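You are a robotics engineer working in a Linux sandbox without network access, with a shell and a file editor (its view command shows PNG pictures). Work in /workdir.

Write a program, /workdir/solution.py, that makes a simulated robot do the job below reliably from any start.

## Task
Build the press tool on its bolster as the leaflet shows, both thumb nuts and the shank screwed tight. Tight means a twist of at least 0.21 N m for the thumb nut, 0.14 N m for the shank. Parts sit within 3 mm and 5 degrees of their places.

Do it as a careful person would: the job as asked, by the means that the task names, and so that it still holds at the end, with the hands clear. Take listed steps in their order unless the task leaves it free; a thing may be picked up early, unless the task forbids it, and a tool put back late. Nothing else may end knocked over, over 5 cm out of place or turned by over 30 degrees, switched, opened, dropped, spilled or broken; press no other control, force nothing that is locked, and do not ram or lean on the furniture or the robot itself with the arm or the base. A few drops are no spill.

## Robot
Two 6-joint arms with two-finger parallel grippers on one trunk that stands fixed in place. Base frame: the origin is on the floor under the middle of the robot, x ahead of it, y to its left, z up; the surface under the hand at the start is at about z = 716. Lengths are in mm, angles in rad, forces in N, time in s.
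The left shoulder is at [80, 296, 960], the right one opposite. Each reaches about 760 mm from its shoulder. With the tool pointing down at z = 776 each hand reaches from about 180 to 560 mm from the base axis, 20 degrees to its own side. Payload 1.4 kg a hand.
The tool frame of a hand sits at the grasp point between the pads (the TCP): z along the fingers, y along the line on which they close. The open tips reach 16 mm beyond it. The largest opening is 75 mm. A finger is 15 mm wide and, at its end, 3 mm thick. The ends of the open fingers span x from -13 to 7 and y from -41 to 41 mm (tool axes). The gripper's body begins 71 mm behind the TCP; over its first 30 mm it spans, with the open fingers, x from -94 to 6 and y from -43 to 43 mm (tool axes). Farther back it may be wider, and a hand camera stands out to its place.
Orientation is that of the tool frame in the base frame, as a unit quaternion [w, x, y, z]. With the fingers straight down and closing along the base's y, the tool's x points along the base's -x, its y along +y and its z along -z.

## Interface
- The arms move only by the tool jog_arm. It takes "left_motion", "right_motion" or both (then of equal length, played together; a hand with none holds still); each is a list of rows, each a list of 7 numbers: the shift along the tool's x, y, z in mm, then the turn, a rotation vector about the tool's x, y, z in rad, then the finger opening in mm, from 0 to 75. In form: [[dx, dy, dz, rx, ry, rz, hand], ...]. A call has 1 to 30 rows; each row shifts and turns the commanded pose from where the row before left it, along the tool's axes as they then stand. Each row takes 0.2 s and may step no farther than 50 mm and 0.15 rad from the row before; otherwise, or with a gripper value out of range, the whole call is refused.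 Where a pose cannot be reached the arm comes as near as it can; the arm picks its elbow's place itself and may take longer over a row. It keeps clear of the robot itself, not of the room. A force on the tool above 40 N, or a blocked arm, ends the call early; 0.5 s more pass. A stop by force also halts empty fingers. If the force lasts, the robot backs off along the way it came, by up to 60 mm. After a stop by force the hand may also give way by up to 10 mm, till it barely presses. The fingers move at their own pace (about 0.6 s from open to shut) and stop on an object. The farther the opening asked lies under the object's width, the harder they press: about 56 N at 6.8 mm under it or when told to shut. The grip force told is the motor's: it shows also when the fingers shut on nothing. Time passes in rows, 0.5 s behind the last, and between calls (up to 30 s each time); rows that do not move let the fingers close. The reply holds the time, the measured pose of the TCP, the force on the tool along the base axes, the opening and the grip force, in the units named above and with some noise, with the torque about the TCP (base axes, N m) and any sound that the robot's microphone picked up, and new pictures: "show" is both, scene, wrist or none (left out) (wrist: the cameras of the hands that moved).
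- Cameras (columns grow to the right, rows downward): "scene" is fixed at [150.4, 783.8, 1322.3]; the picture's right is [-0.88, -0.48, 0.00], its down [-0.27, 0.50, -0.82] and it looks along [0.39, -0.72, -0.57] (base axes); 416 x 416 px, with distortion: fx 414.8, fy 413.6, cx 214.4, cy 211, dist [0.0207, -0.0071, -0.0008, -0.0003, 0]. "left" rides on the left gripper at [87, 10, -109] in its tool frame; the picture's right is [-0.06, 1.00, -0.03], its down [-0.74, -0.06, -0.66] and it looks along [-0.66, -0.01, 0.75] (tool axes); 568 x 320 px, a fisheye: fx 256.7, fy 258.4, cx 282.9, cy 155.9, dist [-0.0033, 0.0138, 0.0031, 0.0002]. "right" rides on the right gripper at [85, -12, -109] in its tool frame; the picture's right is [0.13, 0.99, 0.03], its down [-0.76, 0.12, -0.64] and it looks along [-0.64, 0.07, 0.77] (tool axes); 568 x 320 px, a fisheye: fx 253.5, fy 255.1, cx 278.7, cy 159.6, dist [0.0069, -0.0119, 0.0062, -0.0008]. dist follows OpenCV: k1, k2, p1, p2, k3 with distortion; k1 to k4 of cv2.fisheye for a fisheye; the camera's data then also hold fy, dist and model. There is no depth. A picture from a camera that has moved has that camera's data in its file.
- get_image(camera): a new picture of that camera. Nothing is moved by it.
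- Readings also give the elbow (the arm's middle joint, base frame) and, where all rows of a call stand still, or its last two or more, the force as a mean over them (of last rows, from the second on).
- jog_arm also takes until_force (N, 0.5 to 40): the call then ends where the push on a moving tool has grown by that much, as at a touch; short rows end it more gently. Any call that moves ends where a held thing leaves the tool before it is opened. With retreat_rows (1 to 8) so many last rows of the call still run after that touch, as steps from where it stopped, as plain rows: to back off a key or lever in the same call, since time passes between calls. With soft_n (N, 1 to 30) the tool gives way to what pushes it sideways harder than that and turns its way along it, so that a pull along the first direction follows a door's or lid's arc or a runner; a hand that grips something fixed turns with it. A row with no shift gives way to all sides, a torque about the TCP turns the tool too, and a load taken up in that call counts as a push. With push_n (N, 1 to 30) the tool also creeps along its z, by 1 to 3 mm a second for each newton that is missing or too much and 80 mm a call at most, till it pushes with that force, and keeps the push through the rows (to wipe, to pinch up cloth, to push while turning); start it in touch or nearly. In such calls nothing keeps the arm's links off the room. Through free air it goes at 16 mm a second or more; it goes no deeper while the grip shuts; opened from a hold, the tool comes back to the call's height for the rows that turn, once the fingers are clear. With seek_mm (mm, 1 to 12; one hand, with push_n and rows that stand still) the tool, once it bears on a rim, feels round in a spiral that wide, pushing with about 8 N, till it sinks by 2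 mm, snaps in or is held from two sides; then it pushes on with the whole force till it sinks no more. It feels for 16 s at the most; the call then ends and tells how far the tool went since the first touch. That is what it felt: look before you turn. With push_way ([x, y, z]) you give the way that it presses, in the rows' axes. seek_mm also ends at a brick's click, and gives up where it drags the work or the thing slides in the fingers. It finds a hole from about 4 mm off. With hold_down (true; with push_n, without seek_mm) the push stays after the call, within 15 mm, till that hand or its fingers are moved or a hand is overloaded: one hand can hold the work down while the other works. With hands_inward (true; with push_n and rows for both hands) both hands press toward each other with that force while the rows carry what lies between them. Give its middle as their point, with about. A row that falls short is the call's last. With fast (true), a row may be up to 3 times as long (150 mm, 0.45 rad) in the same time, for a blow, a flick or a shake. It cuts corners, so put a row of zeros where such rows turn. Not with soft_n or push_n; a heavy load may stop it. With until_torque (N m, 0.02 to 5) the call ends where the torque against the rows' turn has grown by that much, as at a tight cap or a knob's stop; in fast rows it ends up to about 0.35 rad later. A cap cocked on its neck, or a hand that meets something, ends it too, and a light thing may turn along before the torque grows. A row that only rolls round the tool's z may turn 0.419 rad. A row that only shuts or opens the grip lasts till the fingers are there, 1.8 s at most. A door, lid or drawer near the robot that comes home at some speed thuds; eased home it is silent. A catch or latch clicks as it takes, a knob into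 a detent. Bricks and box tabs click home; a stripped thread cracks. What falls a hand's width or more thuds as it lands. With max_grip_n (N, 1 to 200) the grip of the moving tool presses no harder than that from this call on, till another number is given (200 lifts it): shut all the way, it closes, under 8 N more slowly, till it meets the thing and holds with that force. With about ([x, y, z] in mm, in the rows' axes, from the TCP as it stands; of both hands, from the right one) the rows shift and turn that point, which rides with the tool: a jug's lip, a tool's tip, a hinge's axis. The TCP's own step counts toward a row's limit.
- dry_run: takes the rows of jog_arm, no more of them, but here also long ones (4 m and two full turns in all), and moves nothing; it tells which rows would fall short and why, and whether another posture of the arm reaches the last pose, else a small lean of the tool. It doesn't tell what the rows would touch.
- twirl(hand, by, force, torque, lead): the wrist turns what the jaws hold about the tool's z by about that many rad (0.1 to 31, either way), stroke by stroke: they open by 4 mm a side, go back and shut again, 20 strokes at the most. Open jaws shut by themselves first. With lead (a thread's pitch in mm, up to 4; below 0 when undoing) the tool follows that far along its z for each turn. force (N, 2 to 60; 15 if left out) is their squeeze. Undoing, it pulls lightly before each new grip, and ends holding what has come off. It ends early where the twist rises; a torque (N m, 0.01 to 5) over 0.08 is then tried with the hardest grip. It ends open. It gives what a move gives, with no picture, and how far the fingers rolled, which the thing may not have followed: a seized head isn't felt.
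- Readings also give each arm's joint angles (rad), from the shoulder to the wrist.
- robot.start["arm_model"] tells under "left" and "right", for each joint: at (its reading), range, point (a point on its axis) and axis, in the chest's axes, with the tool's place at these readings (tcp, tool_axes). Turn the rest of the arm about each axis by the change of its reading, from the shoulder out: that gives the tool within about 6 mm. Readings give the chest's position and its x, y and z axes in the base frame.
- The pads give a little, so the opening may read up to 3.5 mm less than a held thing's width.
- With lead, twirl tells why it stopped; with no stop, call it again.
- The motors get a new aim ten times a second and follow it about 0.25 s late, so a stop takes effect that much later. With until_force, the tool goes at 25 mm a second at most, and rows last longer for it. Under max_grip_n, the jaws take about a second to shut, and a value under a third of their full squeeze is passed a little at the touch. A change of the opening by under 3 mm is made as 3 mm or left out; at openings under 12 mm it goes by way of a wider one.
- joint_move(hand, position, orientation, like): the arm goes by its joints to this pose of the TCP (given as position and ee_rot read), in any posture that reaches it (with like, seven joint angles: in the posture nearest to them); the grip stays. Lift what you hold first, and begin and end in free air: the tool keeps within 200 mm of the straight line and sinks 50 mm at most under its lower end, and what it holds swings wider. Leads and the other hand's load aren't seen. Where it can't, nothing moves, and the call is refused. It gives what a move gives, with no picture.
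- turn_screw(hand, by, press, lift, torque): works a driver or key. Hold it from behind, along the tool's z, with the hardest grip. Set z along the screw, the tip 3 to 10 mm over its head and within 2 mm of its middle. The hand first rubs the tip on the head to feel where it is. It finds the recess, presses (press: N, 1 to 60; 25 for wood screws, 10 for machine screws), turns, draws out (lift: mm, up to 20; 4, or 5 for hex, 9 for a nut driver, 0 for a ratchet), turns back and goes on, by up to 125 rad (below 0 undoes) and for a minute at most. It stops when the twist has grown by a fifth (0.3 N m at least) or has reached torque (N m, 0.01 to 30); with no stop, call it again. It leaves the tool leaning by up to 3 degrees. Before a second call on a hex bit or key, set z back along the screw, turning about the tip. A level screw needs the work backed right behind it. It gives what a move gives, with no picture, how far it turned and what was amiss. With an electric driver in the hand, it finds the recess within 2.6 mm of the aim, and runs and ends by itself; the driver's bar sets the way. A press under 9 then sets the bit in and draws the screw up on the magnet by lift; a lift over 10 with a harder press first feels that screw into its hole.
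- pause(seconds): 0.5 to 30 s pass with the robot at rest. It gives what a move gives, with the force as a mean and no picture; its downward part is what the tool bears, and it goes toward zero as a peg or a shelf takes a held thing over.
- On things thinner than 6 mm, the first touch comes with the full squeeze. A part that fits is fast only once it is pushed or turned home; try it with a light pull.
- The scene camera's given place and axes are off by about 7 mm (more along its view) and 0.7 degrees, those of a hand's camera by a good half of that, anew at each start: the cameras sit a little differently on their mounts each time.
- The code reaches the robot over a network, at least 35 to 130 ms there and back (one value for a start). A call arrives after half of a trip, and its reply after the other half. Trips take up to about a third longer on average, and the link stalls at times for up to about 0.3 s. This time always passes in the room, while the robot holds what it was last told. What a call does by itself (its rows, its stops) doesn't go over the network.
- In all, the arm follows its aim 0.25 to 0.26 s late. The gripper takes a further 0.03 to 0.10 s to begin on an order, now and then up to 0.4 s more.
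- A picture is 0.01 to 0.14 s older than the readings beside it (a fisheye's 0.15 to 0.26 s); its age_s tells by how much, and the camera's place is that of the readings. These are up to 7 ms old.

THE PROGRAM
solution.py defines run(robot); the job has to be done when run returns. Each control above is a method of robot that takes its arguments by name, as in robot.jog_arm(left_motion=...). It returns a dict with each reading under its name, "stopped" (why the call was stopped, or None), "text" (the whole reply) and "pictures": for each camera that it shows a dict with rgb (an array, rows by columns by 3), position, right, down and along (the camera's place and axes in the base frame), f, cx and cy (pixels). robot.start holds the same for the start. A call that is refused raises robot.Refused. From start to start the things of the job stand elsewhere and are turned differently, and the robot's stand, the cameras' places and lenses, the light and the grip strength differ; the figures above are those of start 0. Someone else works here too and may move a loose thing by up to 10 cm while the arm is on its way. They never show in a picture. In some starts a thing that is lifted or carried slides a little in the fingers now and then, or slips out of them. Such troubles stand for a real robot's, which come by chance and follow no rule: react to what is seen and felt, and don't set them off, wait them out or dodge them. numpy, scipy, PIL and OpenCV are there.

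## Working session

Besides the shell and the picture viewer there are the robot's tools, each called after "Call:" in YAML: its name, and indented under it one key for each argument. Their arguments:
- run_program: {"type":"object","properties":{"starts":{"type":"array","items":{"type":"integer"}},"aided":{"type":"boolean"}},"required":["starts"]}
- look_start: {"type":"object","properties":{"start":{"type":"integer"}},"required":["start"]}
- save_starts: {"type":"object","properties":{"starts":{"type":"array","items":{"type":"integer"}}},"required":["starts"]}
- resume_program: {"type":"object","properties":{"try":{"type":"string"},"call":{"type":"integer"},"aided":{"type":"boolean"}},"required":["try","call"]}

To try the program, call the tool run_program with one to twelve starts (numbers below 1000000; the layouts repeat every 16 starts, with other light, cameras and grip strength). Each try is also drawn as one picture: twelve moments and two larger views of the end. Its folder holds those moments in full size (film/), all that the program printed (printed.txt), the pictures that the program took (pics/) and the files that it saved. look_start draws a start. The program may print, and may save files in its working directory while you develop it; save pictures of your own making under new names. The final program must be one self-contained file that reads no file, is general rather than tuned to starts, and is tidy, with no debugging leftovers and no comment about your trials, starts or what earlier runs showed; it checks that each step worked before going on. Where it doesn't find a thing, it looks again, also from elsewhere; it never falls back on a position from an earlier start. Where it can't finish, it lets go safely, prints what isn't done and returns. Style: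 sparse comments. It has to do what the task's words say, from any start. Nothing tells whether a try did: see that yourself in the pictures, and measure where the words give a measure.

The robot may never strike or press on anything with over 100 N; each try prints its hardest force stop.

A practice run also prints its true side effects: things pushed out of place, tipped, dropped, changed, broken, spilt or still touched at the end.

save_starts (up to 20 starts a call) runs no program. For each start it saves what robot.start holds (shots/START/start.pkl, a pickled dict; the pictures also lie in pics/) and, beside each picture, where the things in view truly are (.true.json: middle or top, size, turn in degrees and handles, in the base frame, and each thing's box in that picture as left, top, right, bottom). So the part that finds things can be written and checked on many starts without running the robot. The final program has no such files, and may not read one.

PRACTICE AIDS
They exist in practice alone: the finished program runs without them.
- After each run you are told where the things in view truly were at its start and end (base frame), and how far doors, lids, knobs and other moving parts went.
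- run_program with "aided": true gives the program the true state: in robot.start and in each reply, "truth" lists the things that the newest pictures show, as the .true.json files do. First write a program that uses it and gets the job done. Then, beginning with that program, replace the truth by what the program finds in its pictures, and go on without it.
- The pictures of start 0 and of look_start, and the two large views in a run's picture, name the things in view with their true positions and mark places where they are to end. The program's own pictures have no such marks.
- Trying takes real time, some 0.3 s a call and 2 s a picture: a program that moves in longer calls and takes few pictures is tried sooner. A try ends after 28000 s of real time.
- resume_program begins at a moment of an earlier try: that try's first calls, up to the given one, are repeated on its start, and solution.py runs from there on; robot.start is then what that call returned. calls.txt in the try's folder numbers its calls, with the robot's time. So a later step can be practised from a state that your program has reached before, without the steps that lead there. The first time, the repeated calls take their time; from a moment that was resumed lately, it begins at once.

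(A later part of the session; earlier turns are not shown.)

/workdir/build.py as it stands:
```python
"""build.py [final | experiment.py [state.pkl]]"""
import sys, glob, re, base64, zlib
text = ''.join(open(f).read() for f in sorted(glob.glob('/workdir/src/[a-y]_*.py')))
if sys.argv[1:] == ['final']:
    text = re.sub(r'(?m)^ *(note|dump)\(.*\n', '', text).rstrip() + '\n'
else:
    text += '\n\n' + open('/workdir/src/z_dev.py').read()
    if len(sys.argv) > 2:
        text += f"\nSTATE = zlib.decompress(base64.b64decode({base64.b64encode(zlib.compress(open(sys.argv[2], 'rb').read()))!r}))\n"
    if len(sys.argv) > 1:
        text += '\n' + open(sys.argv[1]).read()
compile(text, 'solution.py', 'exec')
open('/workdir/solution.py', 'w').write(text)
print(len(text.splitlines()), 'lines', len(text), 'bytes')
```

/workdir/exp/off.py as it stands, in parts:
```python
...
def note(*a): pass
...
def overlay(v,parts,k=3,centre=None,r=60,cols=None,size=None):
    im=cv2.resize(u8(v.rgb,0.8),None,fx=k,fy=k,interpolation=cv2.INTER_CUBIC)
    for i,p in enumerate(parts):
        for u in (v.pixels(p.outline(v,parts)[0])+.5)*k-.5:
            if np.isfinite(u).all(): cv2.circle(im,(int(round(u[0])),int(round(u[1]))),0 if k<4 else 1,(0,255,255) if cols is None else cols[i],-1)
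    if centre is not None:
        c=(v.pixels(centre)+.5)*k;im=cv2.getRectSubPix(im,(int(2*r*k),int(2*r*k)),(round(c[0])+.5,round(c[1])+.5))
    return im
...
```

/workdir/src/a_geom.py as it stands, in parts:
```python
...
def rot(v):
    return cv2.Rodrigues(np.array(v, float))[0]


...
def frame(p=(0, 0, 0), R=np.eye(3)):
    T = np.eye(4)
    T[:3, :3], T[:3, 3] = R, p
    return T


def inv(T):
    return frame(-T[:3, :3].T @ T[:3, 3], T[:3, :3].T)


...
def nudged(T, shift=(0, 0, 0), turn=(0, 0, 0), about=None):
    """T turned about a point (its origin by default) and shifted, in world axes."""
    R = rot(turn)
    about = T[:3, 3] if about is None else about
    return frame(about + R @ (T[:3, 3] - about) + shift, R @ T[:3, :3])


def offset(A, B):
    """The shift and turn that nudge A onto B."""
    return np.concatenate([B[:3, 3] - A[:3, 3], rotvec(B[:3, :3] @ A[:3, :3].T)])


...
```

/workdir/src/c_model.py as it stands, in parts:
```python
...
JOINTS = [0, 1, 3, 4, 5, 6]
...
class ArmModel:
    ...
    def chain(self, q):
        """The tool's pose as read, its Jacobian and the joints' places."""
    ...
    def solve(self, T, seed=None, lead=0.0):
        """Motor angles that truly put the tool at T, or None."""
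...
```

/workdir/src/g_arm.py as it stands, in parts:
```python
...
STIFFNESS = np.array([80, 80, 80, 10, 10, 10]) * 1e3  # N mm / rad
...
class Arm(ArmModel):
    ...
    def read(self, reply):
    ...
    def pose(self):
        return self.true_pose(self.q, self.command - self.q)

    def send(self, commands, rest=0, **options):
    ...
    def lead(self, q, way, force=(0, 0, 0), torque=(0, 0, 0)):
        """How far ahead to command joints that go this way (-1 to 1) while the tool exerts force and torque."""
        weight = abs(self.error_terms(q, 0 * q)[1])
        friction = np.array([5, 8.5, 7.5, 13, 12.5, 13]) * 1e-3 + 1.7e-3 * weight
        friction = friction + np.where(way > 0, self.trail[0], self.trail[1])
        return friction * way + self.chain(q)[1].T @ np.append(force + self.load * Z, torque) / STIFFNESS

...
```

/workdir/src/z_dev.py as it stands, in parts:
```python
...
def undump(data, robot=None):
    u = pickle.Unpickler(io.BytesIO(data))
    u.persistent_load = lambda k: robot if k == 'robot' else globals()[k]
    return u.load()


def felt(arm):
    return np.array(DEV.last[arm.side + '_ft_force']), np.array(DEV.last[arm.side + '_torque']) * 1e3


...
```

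```bash
cd /workdir && grep -v -E "reach|need" runs/007_start7/log.txt | sed -n '50,200p' | cut -c1-200; cat truths.txt | head -20 | cut -c1-900
```

```text
[71 93] route 0 26.00
[74 125] look hover 12 [-0.   0.1  0.1 -0.2  0.2 -0.6]
[74 125] fit [ 0.2  1.2 -0.  -0.   0.   0.  -0. ] 0.72
[85 145] gap 8.50 59.80 [ 1.8 -0.3 -0.4  0.   0.   0. ]
[86 145] look grip 10 [-0.1  0.3  0.1 -0.2 -0.1 -0.3]
[86 145] fit [-0.4 -0.4  0.   0.5 -0.3  0.   0. ] 0.29
[86 145] grip y [-1.5 -1.5]
[87 147] route 25 26.00
[95 163] look over 8 [ 0.3  0.7  0.1  0.9 -0.3  1.5]
[95 163] inhand [ 0.   0.1  0.  -0.2  2.  -0.   0. ] 0.48
[95 163] grip y [-1.4 -1.5]
[95 163] bolster [ 0.2  0.1 -0.   0.   0.  -0.8 -0. ] 0.85
[97 167] PECK 0 [0. 0. 0.] [-0.1 -1.2 -3.1 -5.5 -0.3  5.7] [ 7.6 -6.   3.3]
[98 169] DOWN [-0.2 -1.5 -3.4 -5.7  0.7  5.5] [ 2.2 -2.1  7.5]
[99 170] PUSH 3 [-1.1 -2.  -3.5 -4.1  0.6  2. ] [-0.2  0.2  1.8] [-1.3 18.1  7.8 -6.1  8.5 -0.1]
[100 171] PUSH 6 [-0.3 -1.6 -3.6 -6.   1.2  3.9] [ 3.3 -1.9  5.1] [ 1.3 31.9 17.2 -7.5 22.1 -0.6]
[101 172] PUSH 10 [-0.9 -1.3 -5.3 -4.2  3.4  4.9] [-10.9   7.9   7.4] [  0.2  53.1  27.3 -12.8  35.9  -2.8]
[102 173] PUSH 15 [-0.5 -2.1 -8.3 -5.7  2.6  4.5] [ 3.9 -4.  13.5] [ -0.2  80.2  41.5 -14.8  55.7  -2.8]
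[103 175] PUSH 20 [ -0.7  -2.  -17.7  -4.9   4.3   3.6] [ 1.5 -2.1 15.2] [ -0.2 103.4  44.2  -7.5  74.7  -2.8]
[105 177] open [ -1.4  -1.9 -16.7  -3.    3.2   2. ]
[107 179] look after 8 [ 0.6  0.4 -0.9  0.3  0.8  1.6]
[107 179] PLAN dowel left 0.60 0.49
[107 179] route 25 26.00
[109 186] look hover 5 [-1.2  0.9  0.4  1.2  2.5  1.6]
[109 186] fit [-0.5 -0.5 -0.   0.  -0.   0.  -0. ] 0.60
[118 202] gap 8.60 60.10 [-1.8  0.9 -3.4  0.   0.  -0. ]
[119 202] look grip 2 [ 0.5  1.   0.7  0.9 -1.7  0.3]
[119 202] fit [-0.3  0.5  0.  -0.2  1.  -0.   0. ] 0.62
[119 202] grip y [-0.1  0.1]
[120 204] route 50 20.79
[128 220] look over 10 [ 0.2 -0.2  0.3 -0.2  0.4  1. ]
[128 220] inhand [-0.   0.1 -0.1 -3.   2.6  0.   0. ] 0.49
[128 220] grip y [0.1 0.2]
[128 220] bolster [-0.3  0.  -0.   0.   0.   1.9 -0. ] 0.91
[132 227] PECK 0 [0. 0. 0.] [-0.1  0.6 -2.4  2.7  1.1 -0.6] [-2.4  2.8  2.9]
[133 229] DOWN [ 0.2  0.5 -2.4  2.4 -0.7 -0.2] [-1.7  1.9  9.1]
[134 230] PUSH 3 [ 0.1 -0.4 -2.2  0.3 -1.2 -2.2] [ 1.  -1.1  4.8] [-0.5 19.4 12.3 18.8  2.1  0.3]
[135 232] PUSH 6 [-0.5 -1.9 -2.  -0.5 -2.8 -3.6] [-1.6  0.2  6. ] [-2.3 36.1 22.7 47.6  1.1 -1.9]
[136 233] PUSH 10 [-0.  -1.5 -1.9 -2.9 -1.4 -2.3] [-1.3  1.8  9. ] [ 0.8 62.4 37.  81.4  5.9 -2.1]
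[137 234] PUSH 15 [-2.7 -1.  -7.4  6.6  4.4 -4.5] [-1.4  1.2 11.4] [ -2.5  84.3  58.5 120.7   3.4  -3.1]
[138 235] PUSH 20 [ -2.6  -0.9 -11.9   7.5   7.1  -4.6] [ 0.5  0.3 16.3] [ -0.3 117.2  77.2 164.    8.3  -3.5]
[140 237] open [ -0.5   1.3 -11.3  10.4   5.    0. ]
[142 239] look after 13 [ 0.3 -0.5  0.4 -0.8  0.   0. ]
[142 239] PLAN pillar left 0.08 0.00
[142 239] route 25 26.00
[144 246] look hover 12 [-1.2  0.3  0.2  0.3  3.5 -1.9]
[144 246] fit [-1.1  0.8 -0.  -0.  -0.   0.  -0. ] 0.78
[155 266] gap 14.70 60.00 [ 0.8  0.6 -0.5 -0.   0.   0. ]
[156 266] look grip 10 [ 0.3  0.2  0.1  0.1 -0.  -0.2]
[156 266] fit [ 0.6 -0.1  0.  -3.6  5.4  0.   0. ] 0.28
[156 266] grip y [-2.2 -1.6]
[157 268] route 50 24.09
[165 282] look over 10 [ 0.3  0.2  0.  -0.4 -0.4  0.7]
[165 282] inhand [  0.    0.4  -0.  -19.9  10.9   0.    0. ] 0.57
[165 282] grip y [-0.1 -1.5]
[165 282] bolster [-0.2 -0.3 -0.  -0.  -0.  -2.5 -0. ] 0.93
[169 290] PECK 0 [0. 0. 0.] [-1.   0.9 -0.5  5.1  2.7  3.8] [ 5.2 -4.9  3.7]
[173 297] PECK 1 [ 0.4 -0.1  0. ] [ 2.6 -2.5 -0.7 -9.3 -8.2 -1.1] [0.4 0.4 3. ]
[177 304] PECK 2 [-1.6  2.1  0. ] [  4.1  -1.6   1.4 -15.3 -17.2   1.2] [ 1.5 -0.8  0.6]
[181 311] PECK 3 [-4.6  3.1 -0. ] [-2.   0.2 -0.5 -7.9 -8.6 -4.7] [ 1.5 -1.1  3. ]
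[185 318] PECK 4 [-3.2  2.8  0. ] [-1.6  2.  -0.6 -3.1 -3.9 -1. ] [ 0.6 -1.2  3.8]
[189 326] PECK 5 [-2.4  1.6  0. ] [-0.3 -2.1 -0.7 -5.2 -7.8 -5.8] [ 3.5 -2.6  2.4]
[193 333] PECK 6 [-2.1  3.1  0. ] [-3.3  4.2 -0.7  4.3  6.8  0.8] [ 7.9 -6.9  6.2]
[197 341] PECK 7 [ 0.1 -0.1  0. ] [ 0.5 -1.4 -0.8 -1.  -3.7 -2.8] [ 8.3 -8.   7.3]
[201 348] PECK 8 [0.2 0.5 0. ] [-0.8  1.4 -1.   1.9  5.4 -0. ] [ 1.3 -1.7  3.8]
[205 355] PECK 9 [ 0.8 -0.5  0. ] [ 0.3 -0.4 -1.1  2.4  0.  -2.1] [ 6.  -4.8  3.9]
[209 363] PECK 10 [ 0.5 -0.7  0. ] [ 0.6 -0.4 -1.   1.4 -1.  -1.8] [10.  -8.1  6.5]
[213 370] PECK 11 [ 0.2 -0.3  0. ] [  2.8  -2.6  -0.6  -8.1 -11.6  -2. ] [ 0.5 -0.5  1.3]
[214 372] DOWN [ 2.9 -1.7 -1.1  0.5 -4.2 -1.6] [ 2.7 -2.9  7.3]
[215 373] PUSH 3 [ 2.9 -2.3 -1.2 -1.4 -5.2 -1.8] [-2.5  2.7  3.2] [-0.4 12.   4.1 -3.2 -4.  -0. ]
[216 374] PUSH 6 [ 2.8 -2.3 -1.1 -1.7 -4.8 -1.5] [-5.8  6.8  2.3] [  0.1  25.8  13.9  -5.9 -13.4   0.4]
[217 376] PUSH 10 [ 2.9 -2.5 -1.3 -3.  -4.3 -2.2] [-5.   4.7  6. ] [  0.3  47.7  25.1  -9.2 -25.3   1.5]
[218 377] PUSH 15 [ 3.2 -2.5 -1.5 -1.5 -2.9 -2.1] [-7.6  7.  10.3] [  0.3  71.6  48.3 -21.1 -42.1   1.3]
[219 378] PUSH 20 [ 3.3 -2.8 -1.7 -1.3 -3.5 -1.5] [-4.8  4.6 17.2] [ -0.4 103.6  57.3 -24.4 -58.4  -0.1]
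[221 380] open [ 3.  -1.8 -1.1  0.6 -2.5 -1.1]
[223 382] look after 10 [ 0.4 -0.4  0.2 -1.3 -0.7  0.8]
[223 382] JM [ -0.4   0.8 -14.   16.9  -0.5   0.1]
[224 382] goal [445.1   8.5 883.6]
[225 383] [446.0, 2.0, 893.3] (array([-12.4,   9.4,  -2.8]), array([-60., -60.,  90.]))
[225 383] goal [436.    2.  903.3]
[226 384] [435.5, 7.2, 885.3] (array([ 13.8, -11. ,   0.7]), array([ 90.,  60., -90.]))
[226 384] goal [445.5   7.2 895.3]
[227 385] [446.6, 1.4, 900.2] (array([-12.4,   9.5,  -4.1]), array([-100., -200.,   70.]))
[227 385] goal [436.6   1.5 910.2]
[228 385] [436.0, 6.8, 892.6] (array([ 13.8, -11.1,   2.2]), array([ 50.,  80., -80.]))
[228 385] END wall 456.99
start 0 [150.4, 783.8, 1322.3]
   brass spacer [310.0, 27.0, 721.0] [20.0, 20.0, 9.0] 138.0 0 [716.0, 725.0]
   brass spacer [502.0, 198.0, 721.0] [20.0, 20.0, 9.0] 85.0 0 [716.0, 725.0]
   bronze guide bush [360.0, 144.0, 727.0] [28.0, 28.0, 22.0] 112.0 0 [716.0, 738.0]
   bronze guide bush [458.0, 400.0, 727.0] [28.0, 28.0, 22.0] 145.0 0 [716.0, 738.0]
   die plate [333.0, -245.0, 723.0] [96.0, 45.0, 13.0] -152.0 0 [716.0, 729.0]
   guide pillar [555.0, 344.0, 766.0] [15.0, 15.0, 93.0] 171.0 0 [720.0, 813.0]
   guide pillar [561.0, 391.0, 766.0] [15.0, 15.0, 93.0] -12.0 0 [720.0, 813.0]
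   long dowel [544.0, 248.0, 747.0] [9.0, 9.0, 54.0] 20.0 0 [720.0, 774.0]
   long dowel [549.0, 296.0, 747.0] [9.0, 9.0, 54.0] 9.0 0 [720.0, 774.0]
   pillar spring [385.0, 346.0, 737.0] [25.0, 25.0, 41.0] 147.0 0 [716.0, 757.0]
   pillar spring [711.0, 332.0, 737.0] [25.0, 25.0, 41.0] -89.0 0 [716.0, 757.0]
   punch plate [585.0, -277.0, 738.0] [163.0, 45.0, 45.0] 27.0 0 [716.0, 761.0]
   stripper plate [581.0, 2.0, 721.0] [96.0, 45.0, 9.0] 153.0 0 [716.0, 725.0]
   thick punch [430.0, 337.0, 738.0] [16.0, 16.0, 45.0] 84.0 0 [716.0, 761.0]
   thin punch [395.0, -62.0, 738.0] [13.0, 13.0, 45.0] -150.0 0 [716.0, 761.0]
   thin punch [647.0, 344.0, 738.0] [13.0, 13.0, 45.0] -115.0 0 [716.0, 761.0]
start 1 [238.8, -758.5, 1872.2]
   brass spacer [251.0, 40.0, 729.0] [21.0, 21.0, 10.0] -151.0 0 [724.0, 734.0]
   brass spacer [346.0, 457.0, 729.0] [21.0, 21.0, 10.0] 178.0 0 [724.0, 734.0]
```

View /workdir/start0/pics/000_scene.png

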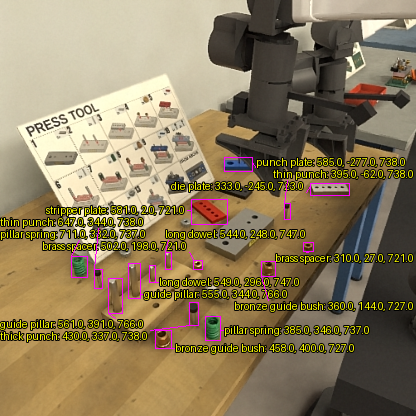

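```bash
cd /workdir && ls runs/007_start7 | head -50; ls runs; ls pics | head -80; cat exp/mont.py
```

```text
0071_state.pkl
0071_survey.pkl
0074_hover.pkl
0086_grip.pkl
0095_over.pkl
0095_state.pkl
0107_after.pkl
0109_hover.pkl
0119_grip.pkl
0128_over.pkl
0128_state.pkl
0142_after.pkl
0144_hover.pkl
0156_grip.pkl
0165_over.pkl
0165_state.pkl
0223_after.pkl
calls.txt
film
film.png
log.txt
pics
printed.txt
replies.pkl
solution.py
002_start0
004_start0
004_start1
005_start0
005_start7
006_start0
006_start1
006_start10
006_start11
006_start2
006_start3
006_start4
006_start5
006_start6
006_start7
006_start8
006_start9
007_start13
007_start14
007_start3
007_start7
a.png
g0.png
g1.png
g2.png
g3.png
import sys,cv2,numpy as np,os
def mont(files,out,scale=1.6,cols=2,rot=True,crop=None):
    ims=[]
    for f in files:
        im=cv2.imread(f) if isinstance(f,str) else f
        if rot: im=im[::-1,::-1]
        if crop: im=im[crop[1]:crop[3],crop[0]:crop[2]]
        im=cv2.resize(np.ascontiguousarray(im),None,fx=scale,fy=scale,interpolation=cv2.INTER_CUBIC)
        if isinstance(f,str): cv2.putText(im,os.path.basename(f)[:-4],(5,18),0,0.6,(0,255,255),1)
        ims.append(im)
    H=max(i.shape[0] for i in ims);W=max(i.shape[1] for i in ims)
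    ims=[cv2.copyMakeBorder(i,0,H-i.shape[0],0,W-i.shape[1],0) for i in ims]
    while len(ims)%cols: ims.append(ims[0]*0)
    cv2.imwrite(out,np.vstack([np.hstack(ims[i:i+cols]) for i in range(0,len(ims),cols)]))
if __name__=='__main__':
    mont(sys.argv[4:],sys.argv[1],float(sys.argv[2]),int(sys.argv[3]))
```

```bash
cd /workdir/exp && export OMP_NUM_THREADS=1 && cat > t14.py <<'E'
exec(open('/workdir/exp/off.py').read())
ims=[]
for f in sorted(glob.glob('/workdir/runs/007_start7/*_over.pkl')):
    shot,parts,part=undump(open(f,'rb').read())
    B=[p for p in parts if p.name=='bolster'][0]
    for ps in ([],[part,B]):
        ims.append(overlay(shot,ps,4,part.T[:3,3]+10*Z,50)[::-1,::-1])
cv2.imwrite('/workdir/pics/t14.png',np.vstack([np.hstack(ims[0::2]),np.hstack(ims[1::2])]))
E
python t14.py
```

```text
(no output)
```

View /workdir/pics/t14.png

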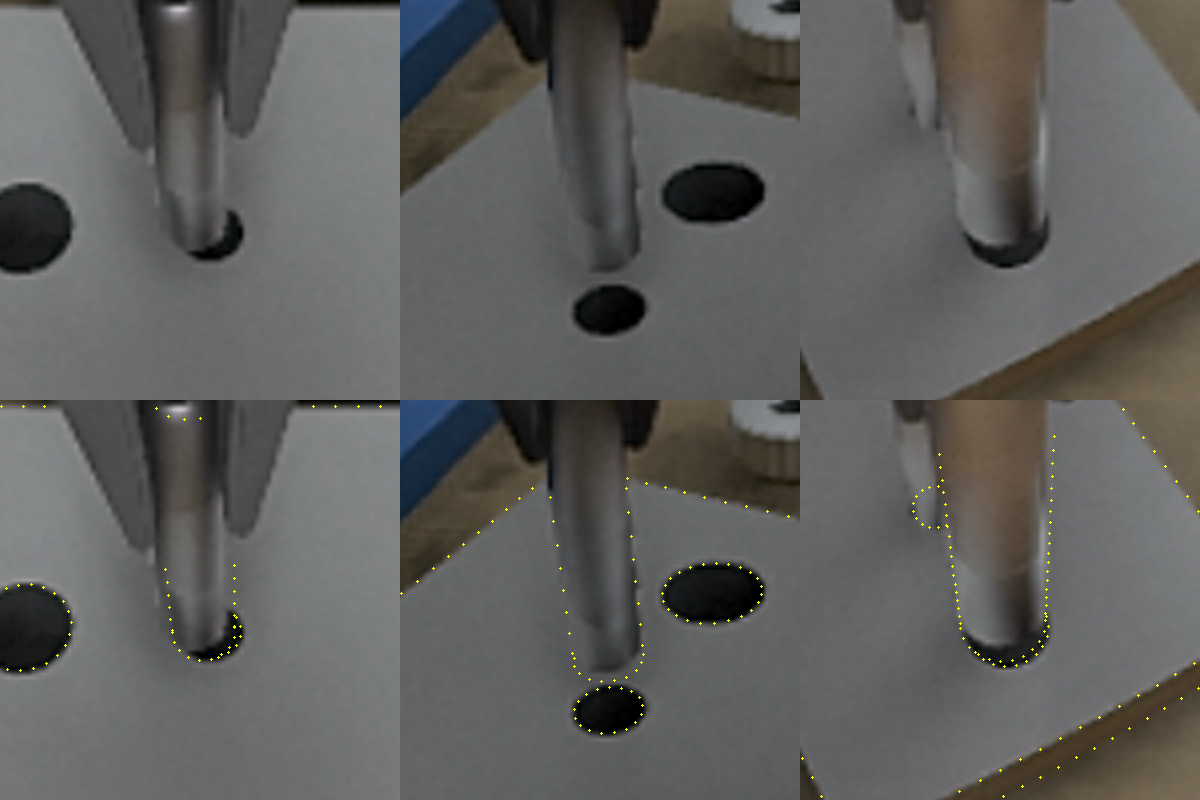

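```bash
cd /workdir && grep -E "need" runs/007_start7/log.txt | sed -n '62,100p' | cut -c1-200; sed -n '70,76p' runs/007_start7/calls.txt | cut -c1-200
```

```text
[184 317]   need [ 1.6  9.3 -8.3  3.6  0.4  2.1] left [ 1.  -2.5 -5.7 -1.3 -0.5  0.7] [ 1  1 -1  1  0  0]
[186 320]   need [  1.1   2.8 -27.6  29.6  -0.1   2.1] left [ 2.3 -6.8 13.6 -5.9 -1.6  0.6] [ 1  1 -1  1  0  0]
[187 322]   need [ 2.3 -6.8 13.6 -5.9 -1.7  2.7] left [ 1.1 -3.2 -0.7 -0.4  0.9  0.5] [ 1 -1  1 -1  0  0]
[188 324]   need [ 1.1 -3.2 -0.7 -0.4 -0.7  3.3] left [-1.2  7.1 -2.8  3.5 -0.2  0. ] [ 1 -1  0  0  0  0]
[190 328]   need [ -5.6 -11.9   0.   21.2  -0.9  -1.3] left [-0.6 -8.7 -0.1 -6.7 -1.3 -0.1] [-1 -1  0  1  0  0]
[191 330]   need [-0.6 -8.7 -0.  -6.6 -2.2 -1.4] left [-0.2 -4.1  7.  -1.8  2.6  2.2] [ 0 -1  0 -1 -1  0]
[192 332]   need [-0.8 -4.1  6.9 -1.9  2.6  0.8] left [ 1.  -8.3  8.5  1.   0.9  0.4] [ 0 -1  1 -1  1  0]
[194 335]   need [  2.2  10.7 -43.3  25.5   1.2   1.9] left [  0.5 -19.4  23.7  -8.5  -0.1   0.5] [ 1  1 -1  1  0  0]
[195 337]   need [  0.5 -19.4  23.7  -8.5   1.1   2.4] left [ 0.1 -2.6 14.4 -2.4 -0.8 -1.2] [ 0 -1  1 -1  0  0]
[196 339]   need [ 0.5 -2.6 14.4 -2.4  0.4  1.2] left [ 0.4 -3.  16.9 -9.2 -0.4  1.3] [ 0 -1  1 -1  0  0]
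[198 343]   need [ -3.1  -5.2 -13.8  22.6  -1.3  -1. ] left [ 0.  16.  12.   1.8 -5.4  0.7] [-1 -1 -1  1  0  0]
[199 345]   need [ 0.  16.  12.   1.7 -6.6 -0.3] left [ 1.5 -4.3 -5.1 -7.2 -2.4  0.4] [ 0  1  1  1 -1  0]
[200 347]   need [ 1.5 -4.2 -5.1 -7.  -2.4  0.1] left [ 0.9 -3.  19.4 -1.2  3.2  1. ] [ 1 -1 -1 -1 -1  0]
[202 350]   need [  1.3  -0.2 -23.6  19.6   2.    1.6] left [ -0.3   2.5 -19.   14.3  -1.5  -0.9] [ 1  0 -1  1  1  0]
[203 352]   need [ -0.3   2.2 -19.   14.3  -1.5   0.7] left [-0.4 -0.7  8.6 -4.6  1.4 -0.2] [ 0  1 -1  1  0  0]
[204 354]   need [-0.7 -0.7  8.6 -4.6 -0.1  0.5] left [-0.6 -0.7  4.6  1.7 -0.9 -0.3] [ 0  0  1 -1  0  0]
[206 357]   need [ -0.6  -4.8 -15.7  19.6  -1.4   1.1] left [ 0.6  8.4 -7.5  8.8  0.6  0.3] [ 0 -1 -1  1  0  0]
[207 359]   need [ 0.1  8.4 -7.5  8.8 -0.8  1.4] left [ 0.5  2.1  3.7  1.8 -0.1  0.3] [ 0  1 -1  1  0  0]
[208 361]   need [ 0.6  2.1  3.7  1.8 -0.9  1.6] left [-1.2 -5.8  1.8 -9.6  0.2  0.8] [0 1 1 1 0 0]
[210 365]   need [ -0.7  -5.8 -13.   19.2  -1.3   0.8] left [ 1.5 -2.5 14.4 -8.3  0.1  0.6] [ 0 -1 -1  1  0  0]
[211 367]   need [ 0.8 -2.5 14.4 -8.4 -1.2  1.5] left [-0.6 -1.3  1.5  2.8 -0.  -0.2] [ 0 -1  1 -1  0  0]
[212 368]   need [ 0.1 -1.3  1.5  2.8 -1.2  1.3] left [  0.6   6.6 -15.1   6.5  -1.1   0.5] [ 0 -1  1  1  0  0]
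70 88.4 s get_image
71 92.9 s jog_arm
72 124.0 s jog_arm
73 125.2 s jog_arm
74 125.2 s get_image
75 127.2 s jog_arm
76 129.0 s jog_arm
```

```bash
cd /workdir/exp && export OMP_NUM_THREADS=1 && cat > t15.py <<'E'
exec(open('/workdir/exp/off.py').read())
np.set_printoptions(precision=1)
arms,bench=undump(open('/workdir/runs/007_start7/0071_state.pkl','rb').read())
R=pickle.load(open('/workdir/runs/007_start7/replies.pkl','rb'))
arm=arms[0];C=arm.chain(arm.zero)[0];qc=arm.zero.copy()
def ik(T,q):
    q=q.copy()
    for _ in range(20):
        now,J,_=arm.chain(q);q+=np.linalg.solve(J,offset(now,T)).clip(-.2,.2)
    return q
A=[]
for n,name,k,o in R:
    if name=='jog_arm' and 'left_motion' in k:
        for r in k['left_motion']:
            C=C@frame(r[:3],rot(r[3:6]));qc=ik(C,qc)
        arm.read(o);J=arm.chain(arm.q)[1]
        F=np.array(o.get('left_mean force') or o['left_ft_force'])
        tau=-J.T@np.append(F,np.array(o['left_torque'])*1e3)
        A.append((n,qc-arm.q,tau/STIFFNESS,arm.q,arm.q-np.array(o['left_joint angles'])[JOINTS]))
        if 183<n<205: print(n,(qc-arm.q)*1e3,tau/STIFFNESS*1e3,A[-1][4]*1e3,round(arm.q[2],3))
L=np.array([a[1] for a in A]);T=np.array([a[2] for a in A])
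for j in range(6):
    p=np.polyfit(L[:,j],T[:,j],1);print(j,'%.2f %.1f %.1f'%(p[0],p[1]*1e3,np.std(T[:,j]-np.polyval(p,L[:,j]))*1e3))
print(R[100][3]['text'])
E
python t15.py
```

```text
184 [ 1.  -9.8 -9.6  0.4  3.7  0.6] [  1.2 -16.5 -12.2 -28.5   9.8  -6.9] [-0.2  0.5 -0.3 -0.7  0.8  0.3] 1.016
185 [  0.7  12.4  20.9 -23.    3.4   1.7] [-3.5 21.4 13.9 11.6 10.2  3.9] [ 0.4 -0.5 -0.8 -0.4 -1.3 -0.3] 1.024
186 [  2.3 -14.1   9.8  -4.3   2.7   0.5] [  1.2   3.9  15.3 121.4  -8.   20.7] [-0.7  0.1 -0.1 -0.   0.3 -0.9] 0.983
187 [  1.1 -10.5  -4.6   1.3   5.2   0.4] [ -3.7   3.9  20.  162.    4.4  21.8] [ 0.4  0.5 -0.7 -0.5 -0.7  0.6] 0.997
188 [-1.2 -0.2 -6.7  5.1  4.1 -0.1] [  -4.7  -11.5  -18.6 -113.    21.   -22.7] [-0.2  0.2  0.2  0.  -0.5  0.6] 1.0
189 [ -2.3   6.2  27.9 -22.4   2.6   1.9] [  0.1  19.1  21.3  96.2 -12.1  22.4] [-0.8  0.3 -0.3 -0.3 -0.5  0.3] 1.004
190 [ -0.6 -16.   -4.   -5.    2.9  -0.2] [  1.3 -14.2 -18.  -94.    0.7 -15.2] [-0.8  0.2 -0.2 -0.5 -0.2  0.4] 1.004
191 [ -0.2 -11.4   3.1  -0.2   6.8   2.1] [ -0.4  -9.7 -14.2 -81.4   9.7 -14.1] [-0.6  0.6 -0.2 -0.2  0.1  0.2] 0.997
192 [  1.  -15.6   4.6   2.7   5.1   0.3] [ -6.4  14.8  28.8 189.6   9.9  26.3] [ 0.4 -0.2  0.2 -0.1 -0.2 -0.1] 0.995
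193 [  0.6   4.9  34.3 -39.1   4.8   0.2] [ -3.2  47.7  51.9 225.5 -12.8  36.7] [ 0.4  1.1  0.1 -0.2 -0.6  1.1] 1.009
194 [  0.5 -26.7  19.8  -6.9   4.1   0.4] [ -5.2  12.   33.2 250.2   2.3  36.1] [ 0.1  0.2  0.1  0.8 -0.6  0.5] 0.942
195 [  0.1 -10.   10.5  -0.8   3.4  -1.2] [   0.2  -12.6  -19.3 -115.8    7.2  -18.6] [ 0.   0.4  0.4 -0.3  0.2 -0.3] 0.951
196 [  0.4 -10.4  13.   -7.5   3.8   1.2] [   2.   -25.2  -37.8 -226.4    5.2  -40.3] [-0.3  0.9 -0.1 -0.6  0.6  0.4] 0.949
197 [ -1.6   6.4  35.7 -30.4   2.2   0.4] [ -7.4  57.2  59.8 261.2  -1.8  45.9] [-0.4 -0.6 -0.5  0.3 -0.1  0.8] 0.983
198 [ 0.   8.7  8.1  3.5 -1.1  0.7] [-0.1  2.8  4.7 30.1 -4.6  9.1] [-0.5  1.2  0.7  0.1  0.2  0.1] 0.957
199 [  1.5 -11.6  -9.   -5.6   1.9   0.3] [   2.   -35.2  -39.9 -191.    10.8  -31.9] [-0.   0.5 -0.2 -0.  -0.  -0.3] 0.974
200 [  0.9 -10.3  15.5   0.4   7.4   0.9] [   5.4  -14.8  -19.2 -101.3   -2.7  -18.5] [ 0.6  1.2  0.4 -0.8 -0.6  0.7] 0.949
201 [  0.8   2.6  37.1 -40.7   5.5   1.2] [-3.8 23.9 17.7 40.2  5.2 11.8] [-1.   0.6 -0.  -0.5  0.6 -1. ] 0.981
202 [ -0.3  -4.9 -22.9  15.9   2.7  -1. ] [   3.5  -36.2  -47.2 -251.7   13.9  -42.3] [ 0.6  0.1  0.4 -0.1  0.1 -0.1] 0.976
203 [-0.4 -8.   4.7 -2.9  5.7 -0.3] [   7.3  -35.7  -52.1 -305.     8.1  -44.5] [-0.   1.  -0.2 -1.3 -1.4  0. ] 0.949
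204 [-0.6 -8.1  0.7  3.3  3.3 -0.4] [  10.4  -32.   -49.4 -298.2   -5.1  -49.2] [ 0.6  0.7 -0.2 -0.6 -0.5  0.3] 0.953
0 0.31 0.5 3.8
1 0.58 2.5 20.8
2 1.00 -3.5 21.0
3 -0.68 -6.5 163.5
4 0.87 -1.2 10.0
5 0.53 -2.8 23.0
time: 172.2
left_position: [435.5, -22.5, 796.1]
left_ee_rot: [0.009, -0.161, 0.987, -0.02]
left_ft_force: [-10.9, 7.9, 7.4]
left_mean force: [-10.36, 7.36, 7.21]
left_torque: [0.03, -0.06, 0.04]
left_finger_gap: 8.5
left_finger_force: 59.7
left_joint angles: [0.632, 1.134, 0.0, 0.813, 1.152, 1.555, 0.955]
left_elbow: [269.1, 147.0, 1070.9]
right_position: [199.4, -503.1, 954.6]
right_ee_rot: [-0.004, 0.436, 0.9, -0.008]
right_ft_force: [4.2, -4.1, 0.8]
right_mean force: [4.22, -5.27, 1.76]
right_torque: [-0.03, -0.07, -0.07]
right_finger_gap: 0.0
right_finger_force: 41.4
right_joint angles: [-0.949, 0.075, 0.0, 1.848, 1.216, 1.588, -0.047]
right_elbow: [83.2, -331.9, 1222.9]
left joints allow a turn about the tool's z of: [3.142, -1.047]
chest position: [-0.2, 0.1, 960.1]
chest axes: [[1.0, 0.0, 0.0001], [0.0, 1.0, 0.0], [-0.0001, 0.0, 1.0]]
```

```bash
cd /workdir && cat > exp/e2.py <<'E'
def experiment(robot):
    arms,bench,arm,part,grip,mouth=undump(STATE,robot);arm.read(robot.start)
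    rel=lambda:offset(mouth,arm.pose@grip)*[1,1,1,1e3,1e3,1e3]
    g=arm.solve(nudged(mouth,22*Z)@inv(grip),arm.q);arm.trail*=0
    F=arm.lead(g,np.ones(6))-arm.lead(g,np.zeros(6));u=arm.lead(g,np.zeros(6));note('F',F*1e3,'u',u*1e3,'J\n',arm.chain(g)[1][:3])
    def show(tag): note(tag,'err',(arm.q-g)*1e3,'lead',(arm.command-arm.q)*1e3,rel()[:3],felt(arm)[0])
    w=np.array([1,1,1,1,1,1.]);u0=u.copy()
    for name,prof in(('step',[(-15,-1),(-15,-1),(0,1),(0,1),(0,1),(0,0)]),
                     ('ramp',[(-15,-1),(-15,-1),(-12,1),(-7,1),(-3,1),(-1,1),(0,1),(0,1),(0,0)]),
                     ('dither',[(0,(-1)**k*a) for k,a in enumerate(np.linspace(2,.6,15))]+[(0,0)])):
        u=u0.copy()
        for k in range(9):
            arm.send([g+u+w*(r*1e-3+s*F) for r,s in prof]);show(name+str(k))
            if k>=3: u-=.8*(arm.q-g)
    u1=u.copy()
    for j in(3,4,0,1,2):
        for s in(1,-1):
            c=arm.q+u1;g=arm.q.copy()
            for k in range(10):
                c[j]=g[j]+u1[j]+s*(.7*F[j]+k*.002);arm.send([c]);note('J',j+1,s,k,(arm.q-g)*1e3,'lead',(arm.command-arm.q)[j]*1e3,felt(arm)[0])
    g=arm.solve(nudged(mouth,3*Z+2*X)@inv(grip),arm.q)
    arm.send([g+u1+F*(-1)**k*a for k,a in enumerate(np.linspace(1.5,.6,10))]+[g+u1]);show('before seek')
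    o=robot.jog_arm(left_motion=[[0]*7]*2,push_n=15,seek_mm=6,show='wrist');arm.read(o);show('seek')
E
python build.py exp/e2.py runs/007_start7/0165_state.pkl
```

```text
1233 lines 507368 bytes
```

Call:
resume_program:
  try: "007_start7"
  call: 165

```text
start 7: the program ran to its end; ended at 478 s after 129 calls; force stops 0; side effects: pt pillar1 is still touched; picture: runs/008_start7/film.png
truly, at the start (base frame, mm): guide pillar middle [501.0, 272.0, 778.0], turned 118.0 degrees; long dowel middle [532.0, 174.0, 758.0], turned 23.0 degrees; brass spacer middle [298.0, 199.0, 730.0], turned 60.0 degrees; pillar spring middle [518.0, 370.0, 747.0], turned 20.0 degrees; bronze guide bush middle [571.0, 270.0, 737.0], turned -85.0 degrees; guide pillar middle [516.0, 223.0, 778.0], turned 12.0 degrees; long dowel middle [547.0, 125.0, 758.0], turned -173.0 degrees; brass spacer middle [367.0, 202.0, 730.0], turned -78.0 degrees; pillar spring middle [311.0, 76.0, 747.0], turned 14.0 degrees; bronze guide bush middle [283.0, -73.0, 737.0], turned 103.0 degrees; die plate middle [577.0, -410.0, 732.0], turned 155.0 degrees; stripper plate middle [366.0, -178.0, 730.0], turned -69.0 degrees; punch plate middle [548.0, -97.0, 749.0], turned 105.0 degrees; thin punch middle [299.0, 392.0, 749.0], turned 13.0 degrees; thick punch middle [321.0, -84.0, 749.0], turned 36.0 degrees; thin punch middle [505.0, 14.0, 749.0], turned 154.0 degrees
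truly, at the end (base frame, mm): brass spacer middle [298.0, 199.0, 730.0], turned 60.0 degrees; guide pillar middle [438.0, 7.0, 796.0], turned -48.0 degrees; brass spacer middle [367.0, 202.0, 730.0], turned -78.0 degrees; pillar spring middle [311.0, 76.0, 747.0], turned 14.0 degrees; bronze guide bush middle [283.0, -73.0, 737.0], turned 103.0 degrees; die plate middle [577.0, -410.0, 732.0], turned 155.0 degrees; stripper plate middle [366.0, -178.0, 730.0], turned -69.0 degrees; punch plate middle [548.0, -97.0, 749.0], turned 105.0 degrees; thick punch middle [321.0, -84.0, 749.0], turned 36.0 degrees; thin punch middle [505.0, 14.0, 749.0], turned 154.0 degrees; head plate middle [439.0, -334.0, 731.0], turned 117.0 degrees; thumb nut middle [271.0, 5.0, 733.0], turned 174.0 degrees; thumb nut middle [470.0, -189.0, 733.0], turned -143.0 degrees; shank middle [404.0, 104.0, 737.0], turned -67.0 degrees; bolster middle [441.0, -52.0, 736.0], turned -86.0 degrees; pin stand middle [498.0, 190.0, 737.0], turned -73.0 degrees
```

```bash
cd /workdir && sed -e 's/  */ /g; s/\[ /[/g; s/ \]/]/g; s/^\[[0-9]* [0-9]*\] //' runs/008_start7/log.txt | awk '!/^J [15] /' | cut -c1-330
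```

```text
F [5. 29.5 16.6 13.3 12.5 13.] u [0. -7.3 -3.9 1.7 4.2 -0.1] J
 [[-290.7 -70.4 -186.9 -180.4 110.8 -43.1]
 [-373.2 63. 167.4 161.6 125.6 9.1]
 [-0. -452. -239.4 12.7 32.3 -0.7]]
step0 err [-2. 5.5 1.6 -1.2 -3.5 -0.6] lead [2. -12.8 -5.5 2.8 7.7 0.5] [-0.9 1.1 18.5] [-9.2 8.4 -3.7]
step1 err [-2.9 4.2 -9.2 6.8 -3.7 -0.2] lead [2.9 -11.5 5.3 -5.2 7.9 0.1] [0.2 0.7 22.] [-3.6 2.3 -2.4]
step2 err [-2.7 4.6 0.9 -0.3 -0.4 1.5] lead [2.7 -11.9 -4.7 2. 4.6 -1.5] [-0.1 2.1 19.2] [-5. 5.4 -3.6]
step3 err [-3.1 3.3 1.7 3.8 -4.3 -2.1] lead [3.1 -10.6 -5.6 -2.2 8.5 2.] [-1.7 2.5 19.6] [-9.3 7.8 -4.2]
step4 err [0.2 3.3 2.9 -1.8 4. 4.3] lead [2.3 -13.3 -8.2 0.4 3.6 -2.8] [-0.4 2. 19.4] [5.6 -4.2 -1.]
step5 err [0.7 4.3 -3.9 0.3 0.3 -0.6] lead [1.6 -16.9 -3.7 -0.2 4.1 -1.2] [0.1 -0.1 20.3] [-1.4 2.5 -3.5]
step6 err [1. -6.9 5.6 -4.5 1.8 3.] lead [0.7 -9.1 -10. 4.4 2.4 -4.4] [0.4 -0.4 23.3] [-4.4 3.8 -2.1]
step7 err [-0.5 -5.9 16.8 -5.6 -2.3 -1.3] lead [1.4 -4.6 -25.8 9. 5. -2.4] [-2.4 1.9 20.] [-4.1 4.3 -1.9]
step8 err [-2.9 6.2 -21.5 8.8 -1.5 -1.9] lead [4.3 -12. -0.8 -0.9 6. -0.8] [3.3 -0.6 23.9] [3.3 -2.5 -2.]
ramp0 err [-4.4 5.1 6.3 -1.5 -1.2 -0.4] lead [4.4 -12.5 -10.2 3.1 5.4 0.3] [-0.7 3.9 17.6] [-5.4 4.9 -3.6]
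ramp1 err [-3.9 4.7 0.5 0.1 -0.3 -0.9] lead [3.9 -12. -4.4 1.5 4.5 0.8] [0.5 2.8 19.3] [-9.2 9. -3.]
ramp2 err [-3.8 9.4 -5.7 4.2 -2.4 -2.5] lead [3.8 -16.7 1.8 -2.6 6.6 2.4] [-0. 2.4 18.6] [-6.4 5.7 -3.4]
ramp3 err [-2.8 10.3 -14.5 6.4 -0.5 1.4] lead [2.8 -17.6 10.7 -4.8 4.7 -1.5] [1.4 0.9 20.4] [8.1 -5.6 0.4]
ramp4 err [-1. 0.9 12.2 -3.4 -0. -2.6] lead [3.2 -16.5 -4.5 -0.1 4.6 1.3] [-1.9 3.2 18.] [-3.4 4. -2.5]
ramp5 err [0.9 -1.7 -3.7 2. -2. 2.9] lead [2.1 -14.6 1.6 -2.8 6.6 -2.1] [-0.2 -0.9 23.1] [-1.4 1. -1.8]
ramp6 err [-0.6 1. -1. 4.1 2.5 1.2] lead [2.9 -16. 1.9 -6.5 3.7 -2.7] [-0.4 2.2 21.4] [-7.3 7.1 -3.7]
ramp7 err [0.3 -1.1 2.4 -4.1 -1.2 -3.8] lead [2.5 -14.7 -0.7 -1.5 5.4 1.3] [0.4 -0.4 21.2] [-4.4 4.6 -3.]
ramp8 err [0.7 -1.7 7. -4.6 2.7 3.6] lead [1.8 -13.3 -7.2 2.2 2.4 -3.] [-0.3 1.1 20.6] [-1.8 1.8 -3.5]
dither0 err [-0.8 9.2 -5.7 0.9 -0.3 1.8] lead [0.8 -16.6 1.8 0.8 4.5 -1.9] [-0.1 0.5 18.6] [3.8 -4.6 0.4]
dither1 err [-0.3 8.8 -5.2 -0.1 -1.5 3.1] lead [0.3 -16.1 1.3 1.7 5.7 -3.1] [-0.4 -0.2 18.6] [3.5 -2.3 -1.9]
dither2 err [-0.2 11.6 4.4 3.7 -0. 2.8] lead [0.2 -19. -8.2 -2.1 4.2 -2.9] [-4.2 3.7 15.1] [-5.7 5.9 -4.3]
dither3 err [1. 8.9 2.1 -3. -0.4 2.] lead [-1. -16.2 -6. 4.7 4.6 -2.1] [-1.8 0.4 16.8] [2.2 -1.2 -1.5]
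dither4 err [-0.6 6.4 -5.6 6.6 -0.1 -1.4] lead [-0.2 -20.9 0.1 -2.5 4.7 -0.3] [-1.3 1.3 19.8] [-1.3 1.6 -2.6]
dither5 err [-1.7 -5.2 12.3 -3.7 -0.8 -0.4] lead [1.4 -14.4 -13.4 2.4 5.4 -0.1] [-1.4 2.2 20.7] [-3.5 3.8 -4.]
dither6 err [0.7 1.6 -19.5 6.6 2.2 1.9] lead [0.3 -17. 8.6 -4.9 3.1 -2.1] [2.9 -2.4 25.6] [-9.4 8.1 -4.1]
dither7 err [1. 1.3 19.2 -11.4 0.1 3.5] lead [-0.5 -18. -14.5 7.8 3.4 -5.3] [-3. 1.8 15.9] [1.4 -1.5 -1.2]
dither8 err [-0.7 -8. -5.7 1.2 0.4 -2.2] lead [0.4 -9.7 -5. 4.3 3.1 -2.3] [2.5 -1.7 26.6] [2.2 -2.4 -0.9]
J 4 1 0 [-0.6 0.2 2.2 0.7 0. -0.2] lead 13.13 [8. -6.3 0.3]
J 4 1 1 [-0.1 -0.3 8.3 1. -0.3 -0.1] lead 14.83 [2.8 -2. -1.3]
J 4 1 2 [-0.2 0. 8.7 3. -0.2 -0.2] lead 14.85 [-4.5 4.3 -4.]
J 4 1 3 [-0.2 0. 8.7 3. -0.2 -0.2] lead 16.85 [-3.7 4.4 -4.]
J 4 1 4 [0.6 -0.1 8.4 2.9 -0.3 0.2] lead 18.92 [-3.9 3.6 -3.2]
J 4 1 5 [0.3 0.5 6.7 2.6 -0.5 0.1] lead 21.24 [2.7 -2. -2.]
J 4 1 6 [1.1 -1.1 -4.9 19.7 1.6 0.5] lead 6.10 [-9.2 8.1 -4.2]
J 4 1 7 [0.9 0. -6.9 22.4 0.9 0.4] lead 5.37 [-5.9 6.5 -3.1]
J 4 1 8 [1.1 0.1 -7.3 22.2 1. 0.4] lead 7.62 [-1.4 0.7 -1.5]
J 4 1 9 [1. 0.6 -8.7 22. 1.6 0.5] lead 9.78 [5. -3.7 -0.6]
J 4 -1 0 [-0.2 -1.6 3.4 -2.6 0.1 -0.2] lead -2.16 [-6.1 5.3 -3.]
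J 4 -1 1 [-0.9 -0.9 -2.2 -2.2 -1. -0.5] lead -4.59 [-5.7 5.8 -4.3]
J 4 -1 2 [-0.8 -1.5 -1.2 -2.8 -1.1 -0.5] lead -6.01 [-6.7 6.1 -3.4]
J 4 -1 3 [-0.4 -0.4 -12. -2.3 -1.2 -0.] lead -8.50 [-7.8 7.4 -3.5]
J 4 -1 4 [-0.1 -0.8 -11.7 -3.5 -0.3 0.1] lead -9.31 [-1.8 1.6 -1.8]
J 4 -1 5 [-0.1 -1.1 -12.3 -4.6 -0.4 0.1] lead -10.12 [3.7 -2.6 0.5]
J 4 -1 6 [-0.1 -1. -12.4 -6.8 -0.6 0.1] lead -10.01 [4.5 -3.1 0.8]
J 4 -1 7 [-0.1 -1.2 -11.5 -7.1 -0.6 0.1] lead -11.70 [-1.3 2.7 -2.3]
J 4 -1 8 [-0.1 -1.2 -11.5 -7.1 -0.6 0.1] lead -13.70 [-2.6 1.8 -1.8]
J 4 -1 9 [-0.5 -1.3 -11.7 -7.1 -0.5 -0.1] lead -15.65 [-1. 1.2 -1.6]
J 2 1 0 [1.9 -0.1 2.2 0.2 0.2 0.2] lead 9.45 [-8.5 7.5 -3.1]
J 2 1 1 [2. -0.6 3.5 -0.5 0.1 0.2] lead 11.90 [-9.7 8.6 -3.2]
J 2 1 2 [2.1 2.3 3. -1. 0.3 0.2] lead 11.03 [-10.9 9.6 -3.7]
J 2 1 3 [2.1 2.8 2.2 -1.5 0.3 0.3] lead 12.54 [-6.7 4.4 -2.]
J 2 1 4 [2.3 3.1 2.1 -1.7 0.3 0.3] lead 14.30 [-8.2 6.1 -1.4]
J 2 1 5 [2.3 14.8 -2.1 1.1 -0. 1.1] lead 4.58 [-8.5 6.7 -3.]
J 2 1 6 [2.7 14.8 -2.7 0.3 -0.2 0.6] lead 6.53 [-2.1 1.8 -0.3]
J 2 1 7 [2. 14.8 -1.8 0. -0.2 1.] lead 8.59 [-5.7 5.6 -1.5]
J 2 1 8 [2.6 15.1 -2.5 0.2 -0.2 0.5] lead 10.23 [-4.3 4.7 -1.7]
J 2 1 9 [2.2 15.3 -3.3 -0.4 -0.2 1.] lead 12.03 [2.5 -2.4 1.8]
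J 2 -1 0 [-0. -2.7 0.4 2.6 0.1 0.1] lead -29.22 [-4.4 4. -4.]
J 2 -1 1 [0.3 -2.6 -1.9 2.3 -0.1 -0.5] lead -31.36 [4.6 -4.8 -1.9]
J 2 -1 2 [0.3 -2.5 -1.6 2.4 -0.1 -0.5] lead -33.40 [1.4 -1.5 -3.3]
J 2 -1 3 [0.4 -2.8 -1.5 2.6 -0.1 -0.4] lead -35.15 [1.6 -0.9 -3.6]
J 2 -1 4 [0.8 -2.4 -5.1 4.5 0.6 -0.1] lead -37.55 [-1.9 1.6 -3.8]
J 2 -1 5 [1.2 -2.9 -4.1 3.7 0.5 -0.] lead -39.04 [-0.8 1. -3.9]
J 2 -1 6 [1.2 -2.4 -8.8 3.8 0.4 -0.] lead -41.54 [6.2 -6.4 -1.5]
J 2 -1 7 [1.2 -3.4 -6.5 3.8 0.5 -0.1] lead -42.53 [-0.2 0.4 -4.1]
J 2 -1 8 [1.3 -2.4 -8.8 5.8 0.5 0.] lead -45.56 [0. -1.1 -3.1]
J 2 -1 9 [1.3 -2.6 -8.7 4. 0.4 0.1] lead -47.29 [3. -3.5 -2.9]
J 3 1 0 [0.3 0.6 2.1 -0.4 0.1 0.1] lead 3.45 [-0.6 0.7 -2.6]
J 3 1 1 [-0.7 2. -0.2 -0.6 0.1 -0.5] lead 7.74 [5.5 -5.1 0.4]
J 3 1 2 [0.7 1.3 1.2 -1. 0.2 -1.2] lead 8.35 [4. -3.1 0.5]
J 3 1 3 [1.1 1.6 1.7 -1. 0.1 -0.9] lead 9.78 [7.6 -6. 0.8]
J 3 1 4 [0.5 2. 3.1 -0.7 0.1 0.2] lead 10.42 [6.1 -4.7 0.5]
J 3 1 5 [0.6 1.5 12. -0.7 0.8 -0.4] lead 3.51 [3.7 -3.5 0.]
J 3 1 6 [0.8 1.6 11.9 -0.8 0.8 -0.4] lead 5.63 [6.3 -4.7 0.9]
J 3 1 7 [1.1 1.5 12.9 0.5 0. -0.9] lead 6.62 [0. 1.1 -1.9]
J 3 1 8 [0.3 1.7 12. -0.2 0. -0.] lead 9.48 [5.8 -4.6 1.1]
J 3 1 9 [0.3 1.7 12. -0.2 0. -0.] lead 11.48 [4.6 -5.6 0.4]
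J 3 -1 0 [-1.6 -0.8 -17. 3.2 -0.1 -0.6] lead -0.69 [-4.3 4.5 -3.5]
J 3 -1 1 [-1. -1.2 -15.6 2.7 -0. -0.4] lead -4.08 [-9.7 9.1 -4.3]
J 3 -1 2 [-0.9 -1.3 -15.5 2.8 -0.1 -0.3] lead -6.22 [-9.4 7.8 -5.1]
J 3 -1 3 [-0.8 -1.4 -17. 1.6 0.5 -0.2] lead -6.73 [1.4 -2.3 -0.2]
J 3 -1 4 [0.1 -1.4 -16.6 2.5 -0.1 -1.2] lead -9.11 [-6.2 4.7 -3.4]
J 3 -1 5 [0.3 -1.4 -16.2 1.9 -0.1 -1.1] lead -11.57 [-5. 4.9 -3.2]
J 3 -1 6 [0.3 -1.7 -31.1 3.8 -0.4 -0.3] lead 1.34 [-6.8 6.5 -3.8]
J 3 -1 7 [0. -2.7 -31. 3.7 -0.3 -0.5] lead -0.75 [-10.4 8.2 -4.5]
J 3 -1 8 [-0.5 -1.5 -33.9 3.2 -0.3 -0.8] lead 0.14 [-2.6 2.2 -1.]
J 3 -1 9 [-0.5 -1.5 -33.9 3.2 -0.3 -0.8] lead -1.86 [-1.9 2.8 -1.8]
before seek err [6.2 10.9 -8.5 7.3 0.3 -0.7] lead [-6. -22.2 2.4 -2.8 2.9 -2.1] [-2. -1.9 -0.6] [1.2 -1.4 -1.4]
!! jog_arm None ['the left tool went since the first touch: [-0.6, -2.9, 0.1]']
seek err [47.8 -57. 137.1 -135.7 76.8 43.7] lead [-47.6 45.7 -143.2 140.2 -73.7 -46.4] [3.3 -11.5 -1.8] [7.4 -4.7 11.5]
END wall 219.00
```

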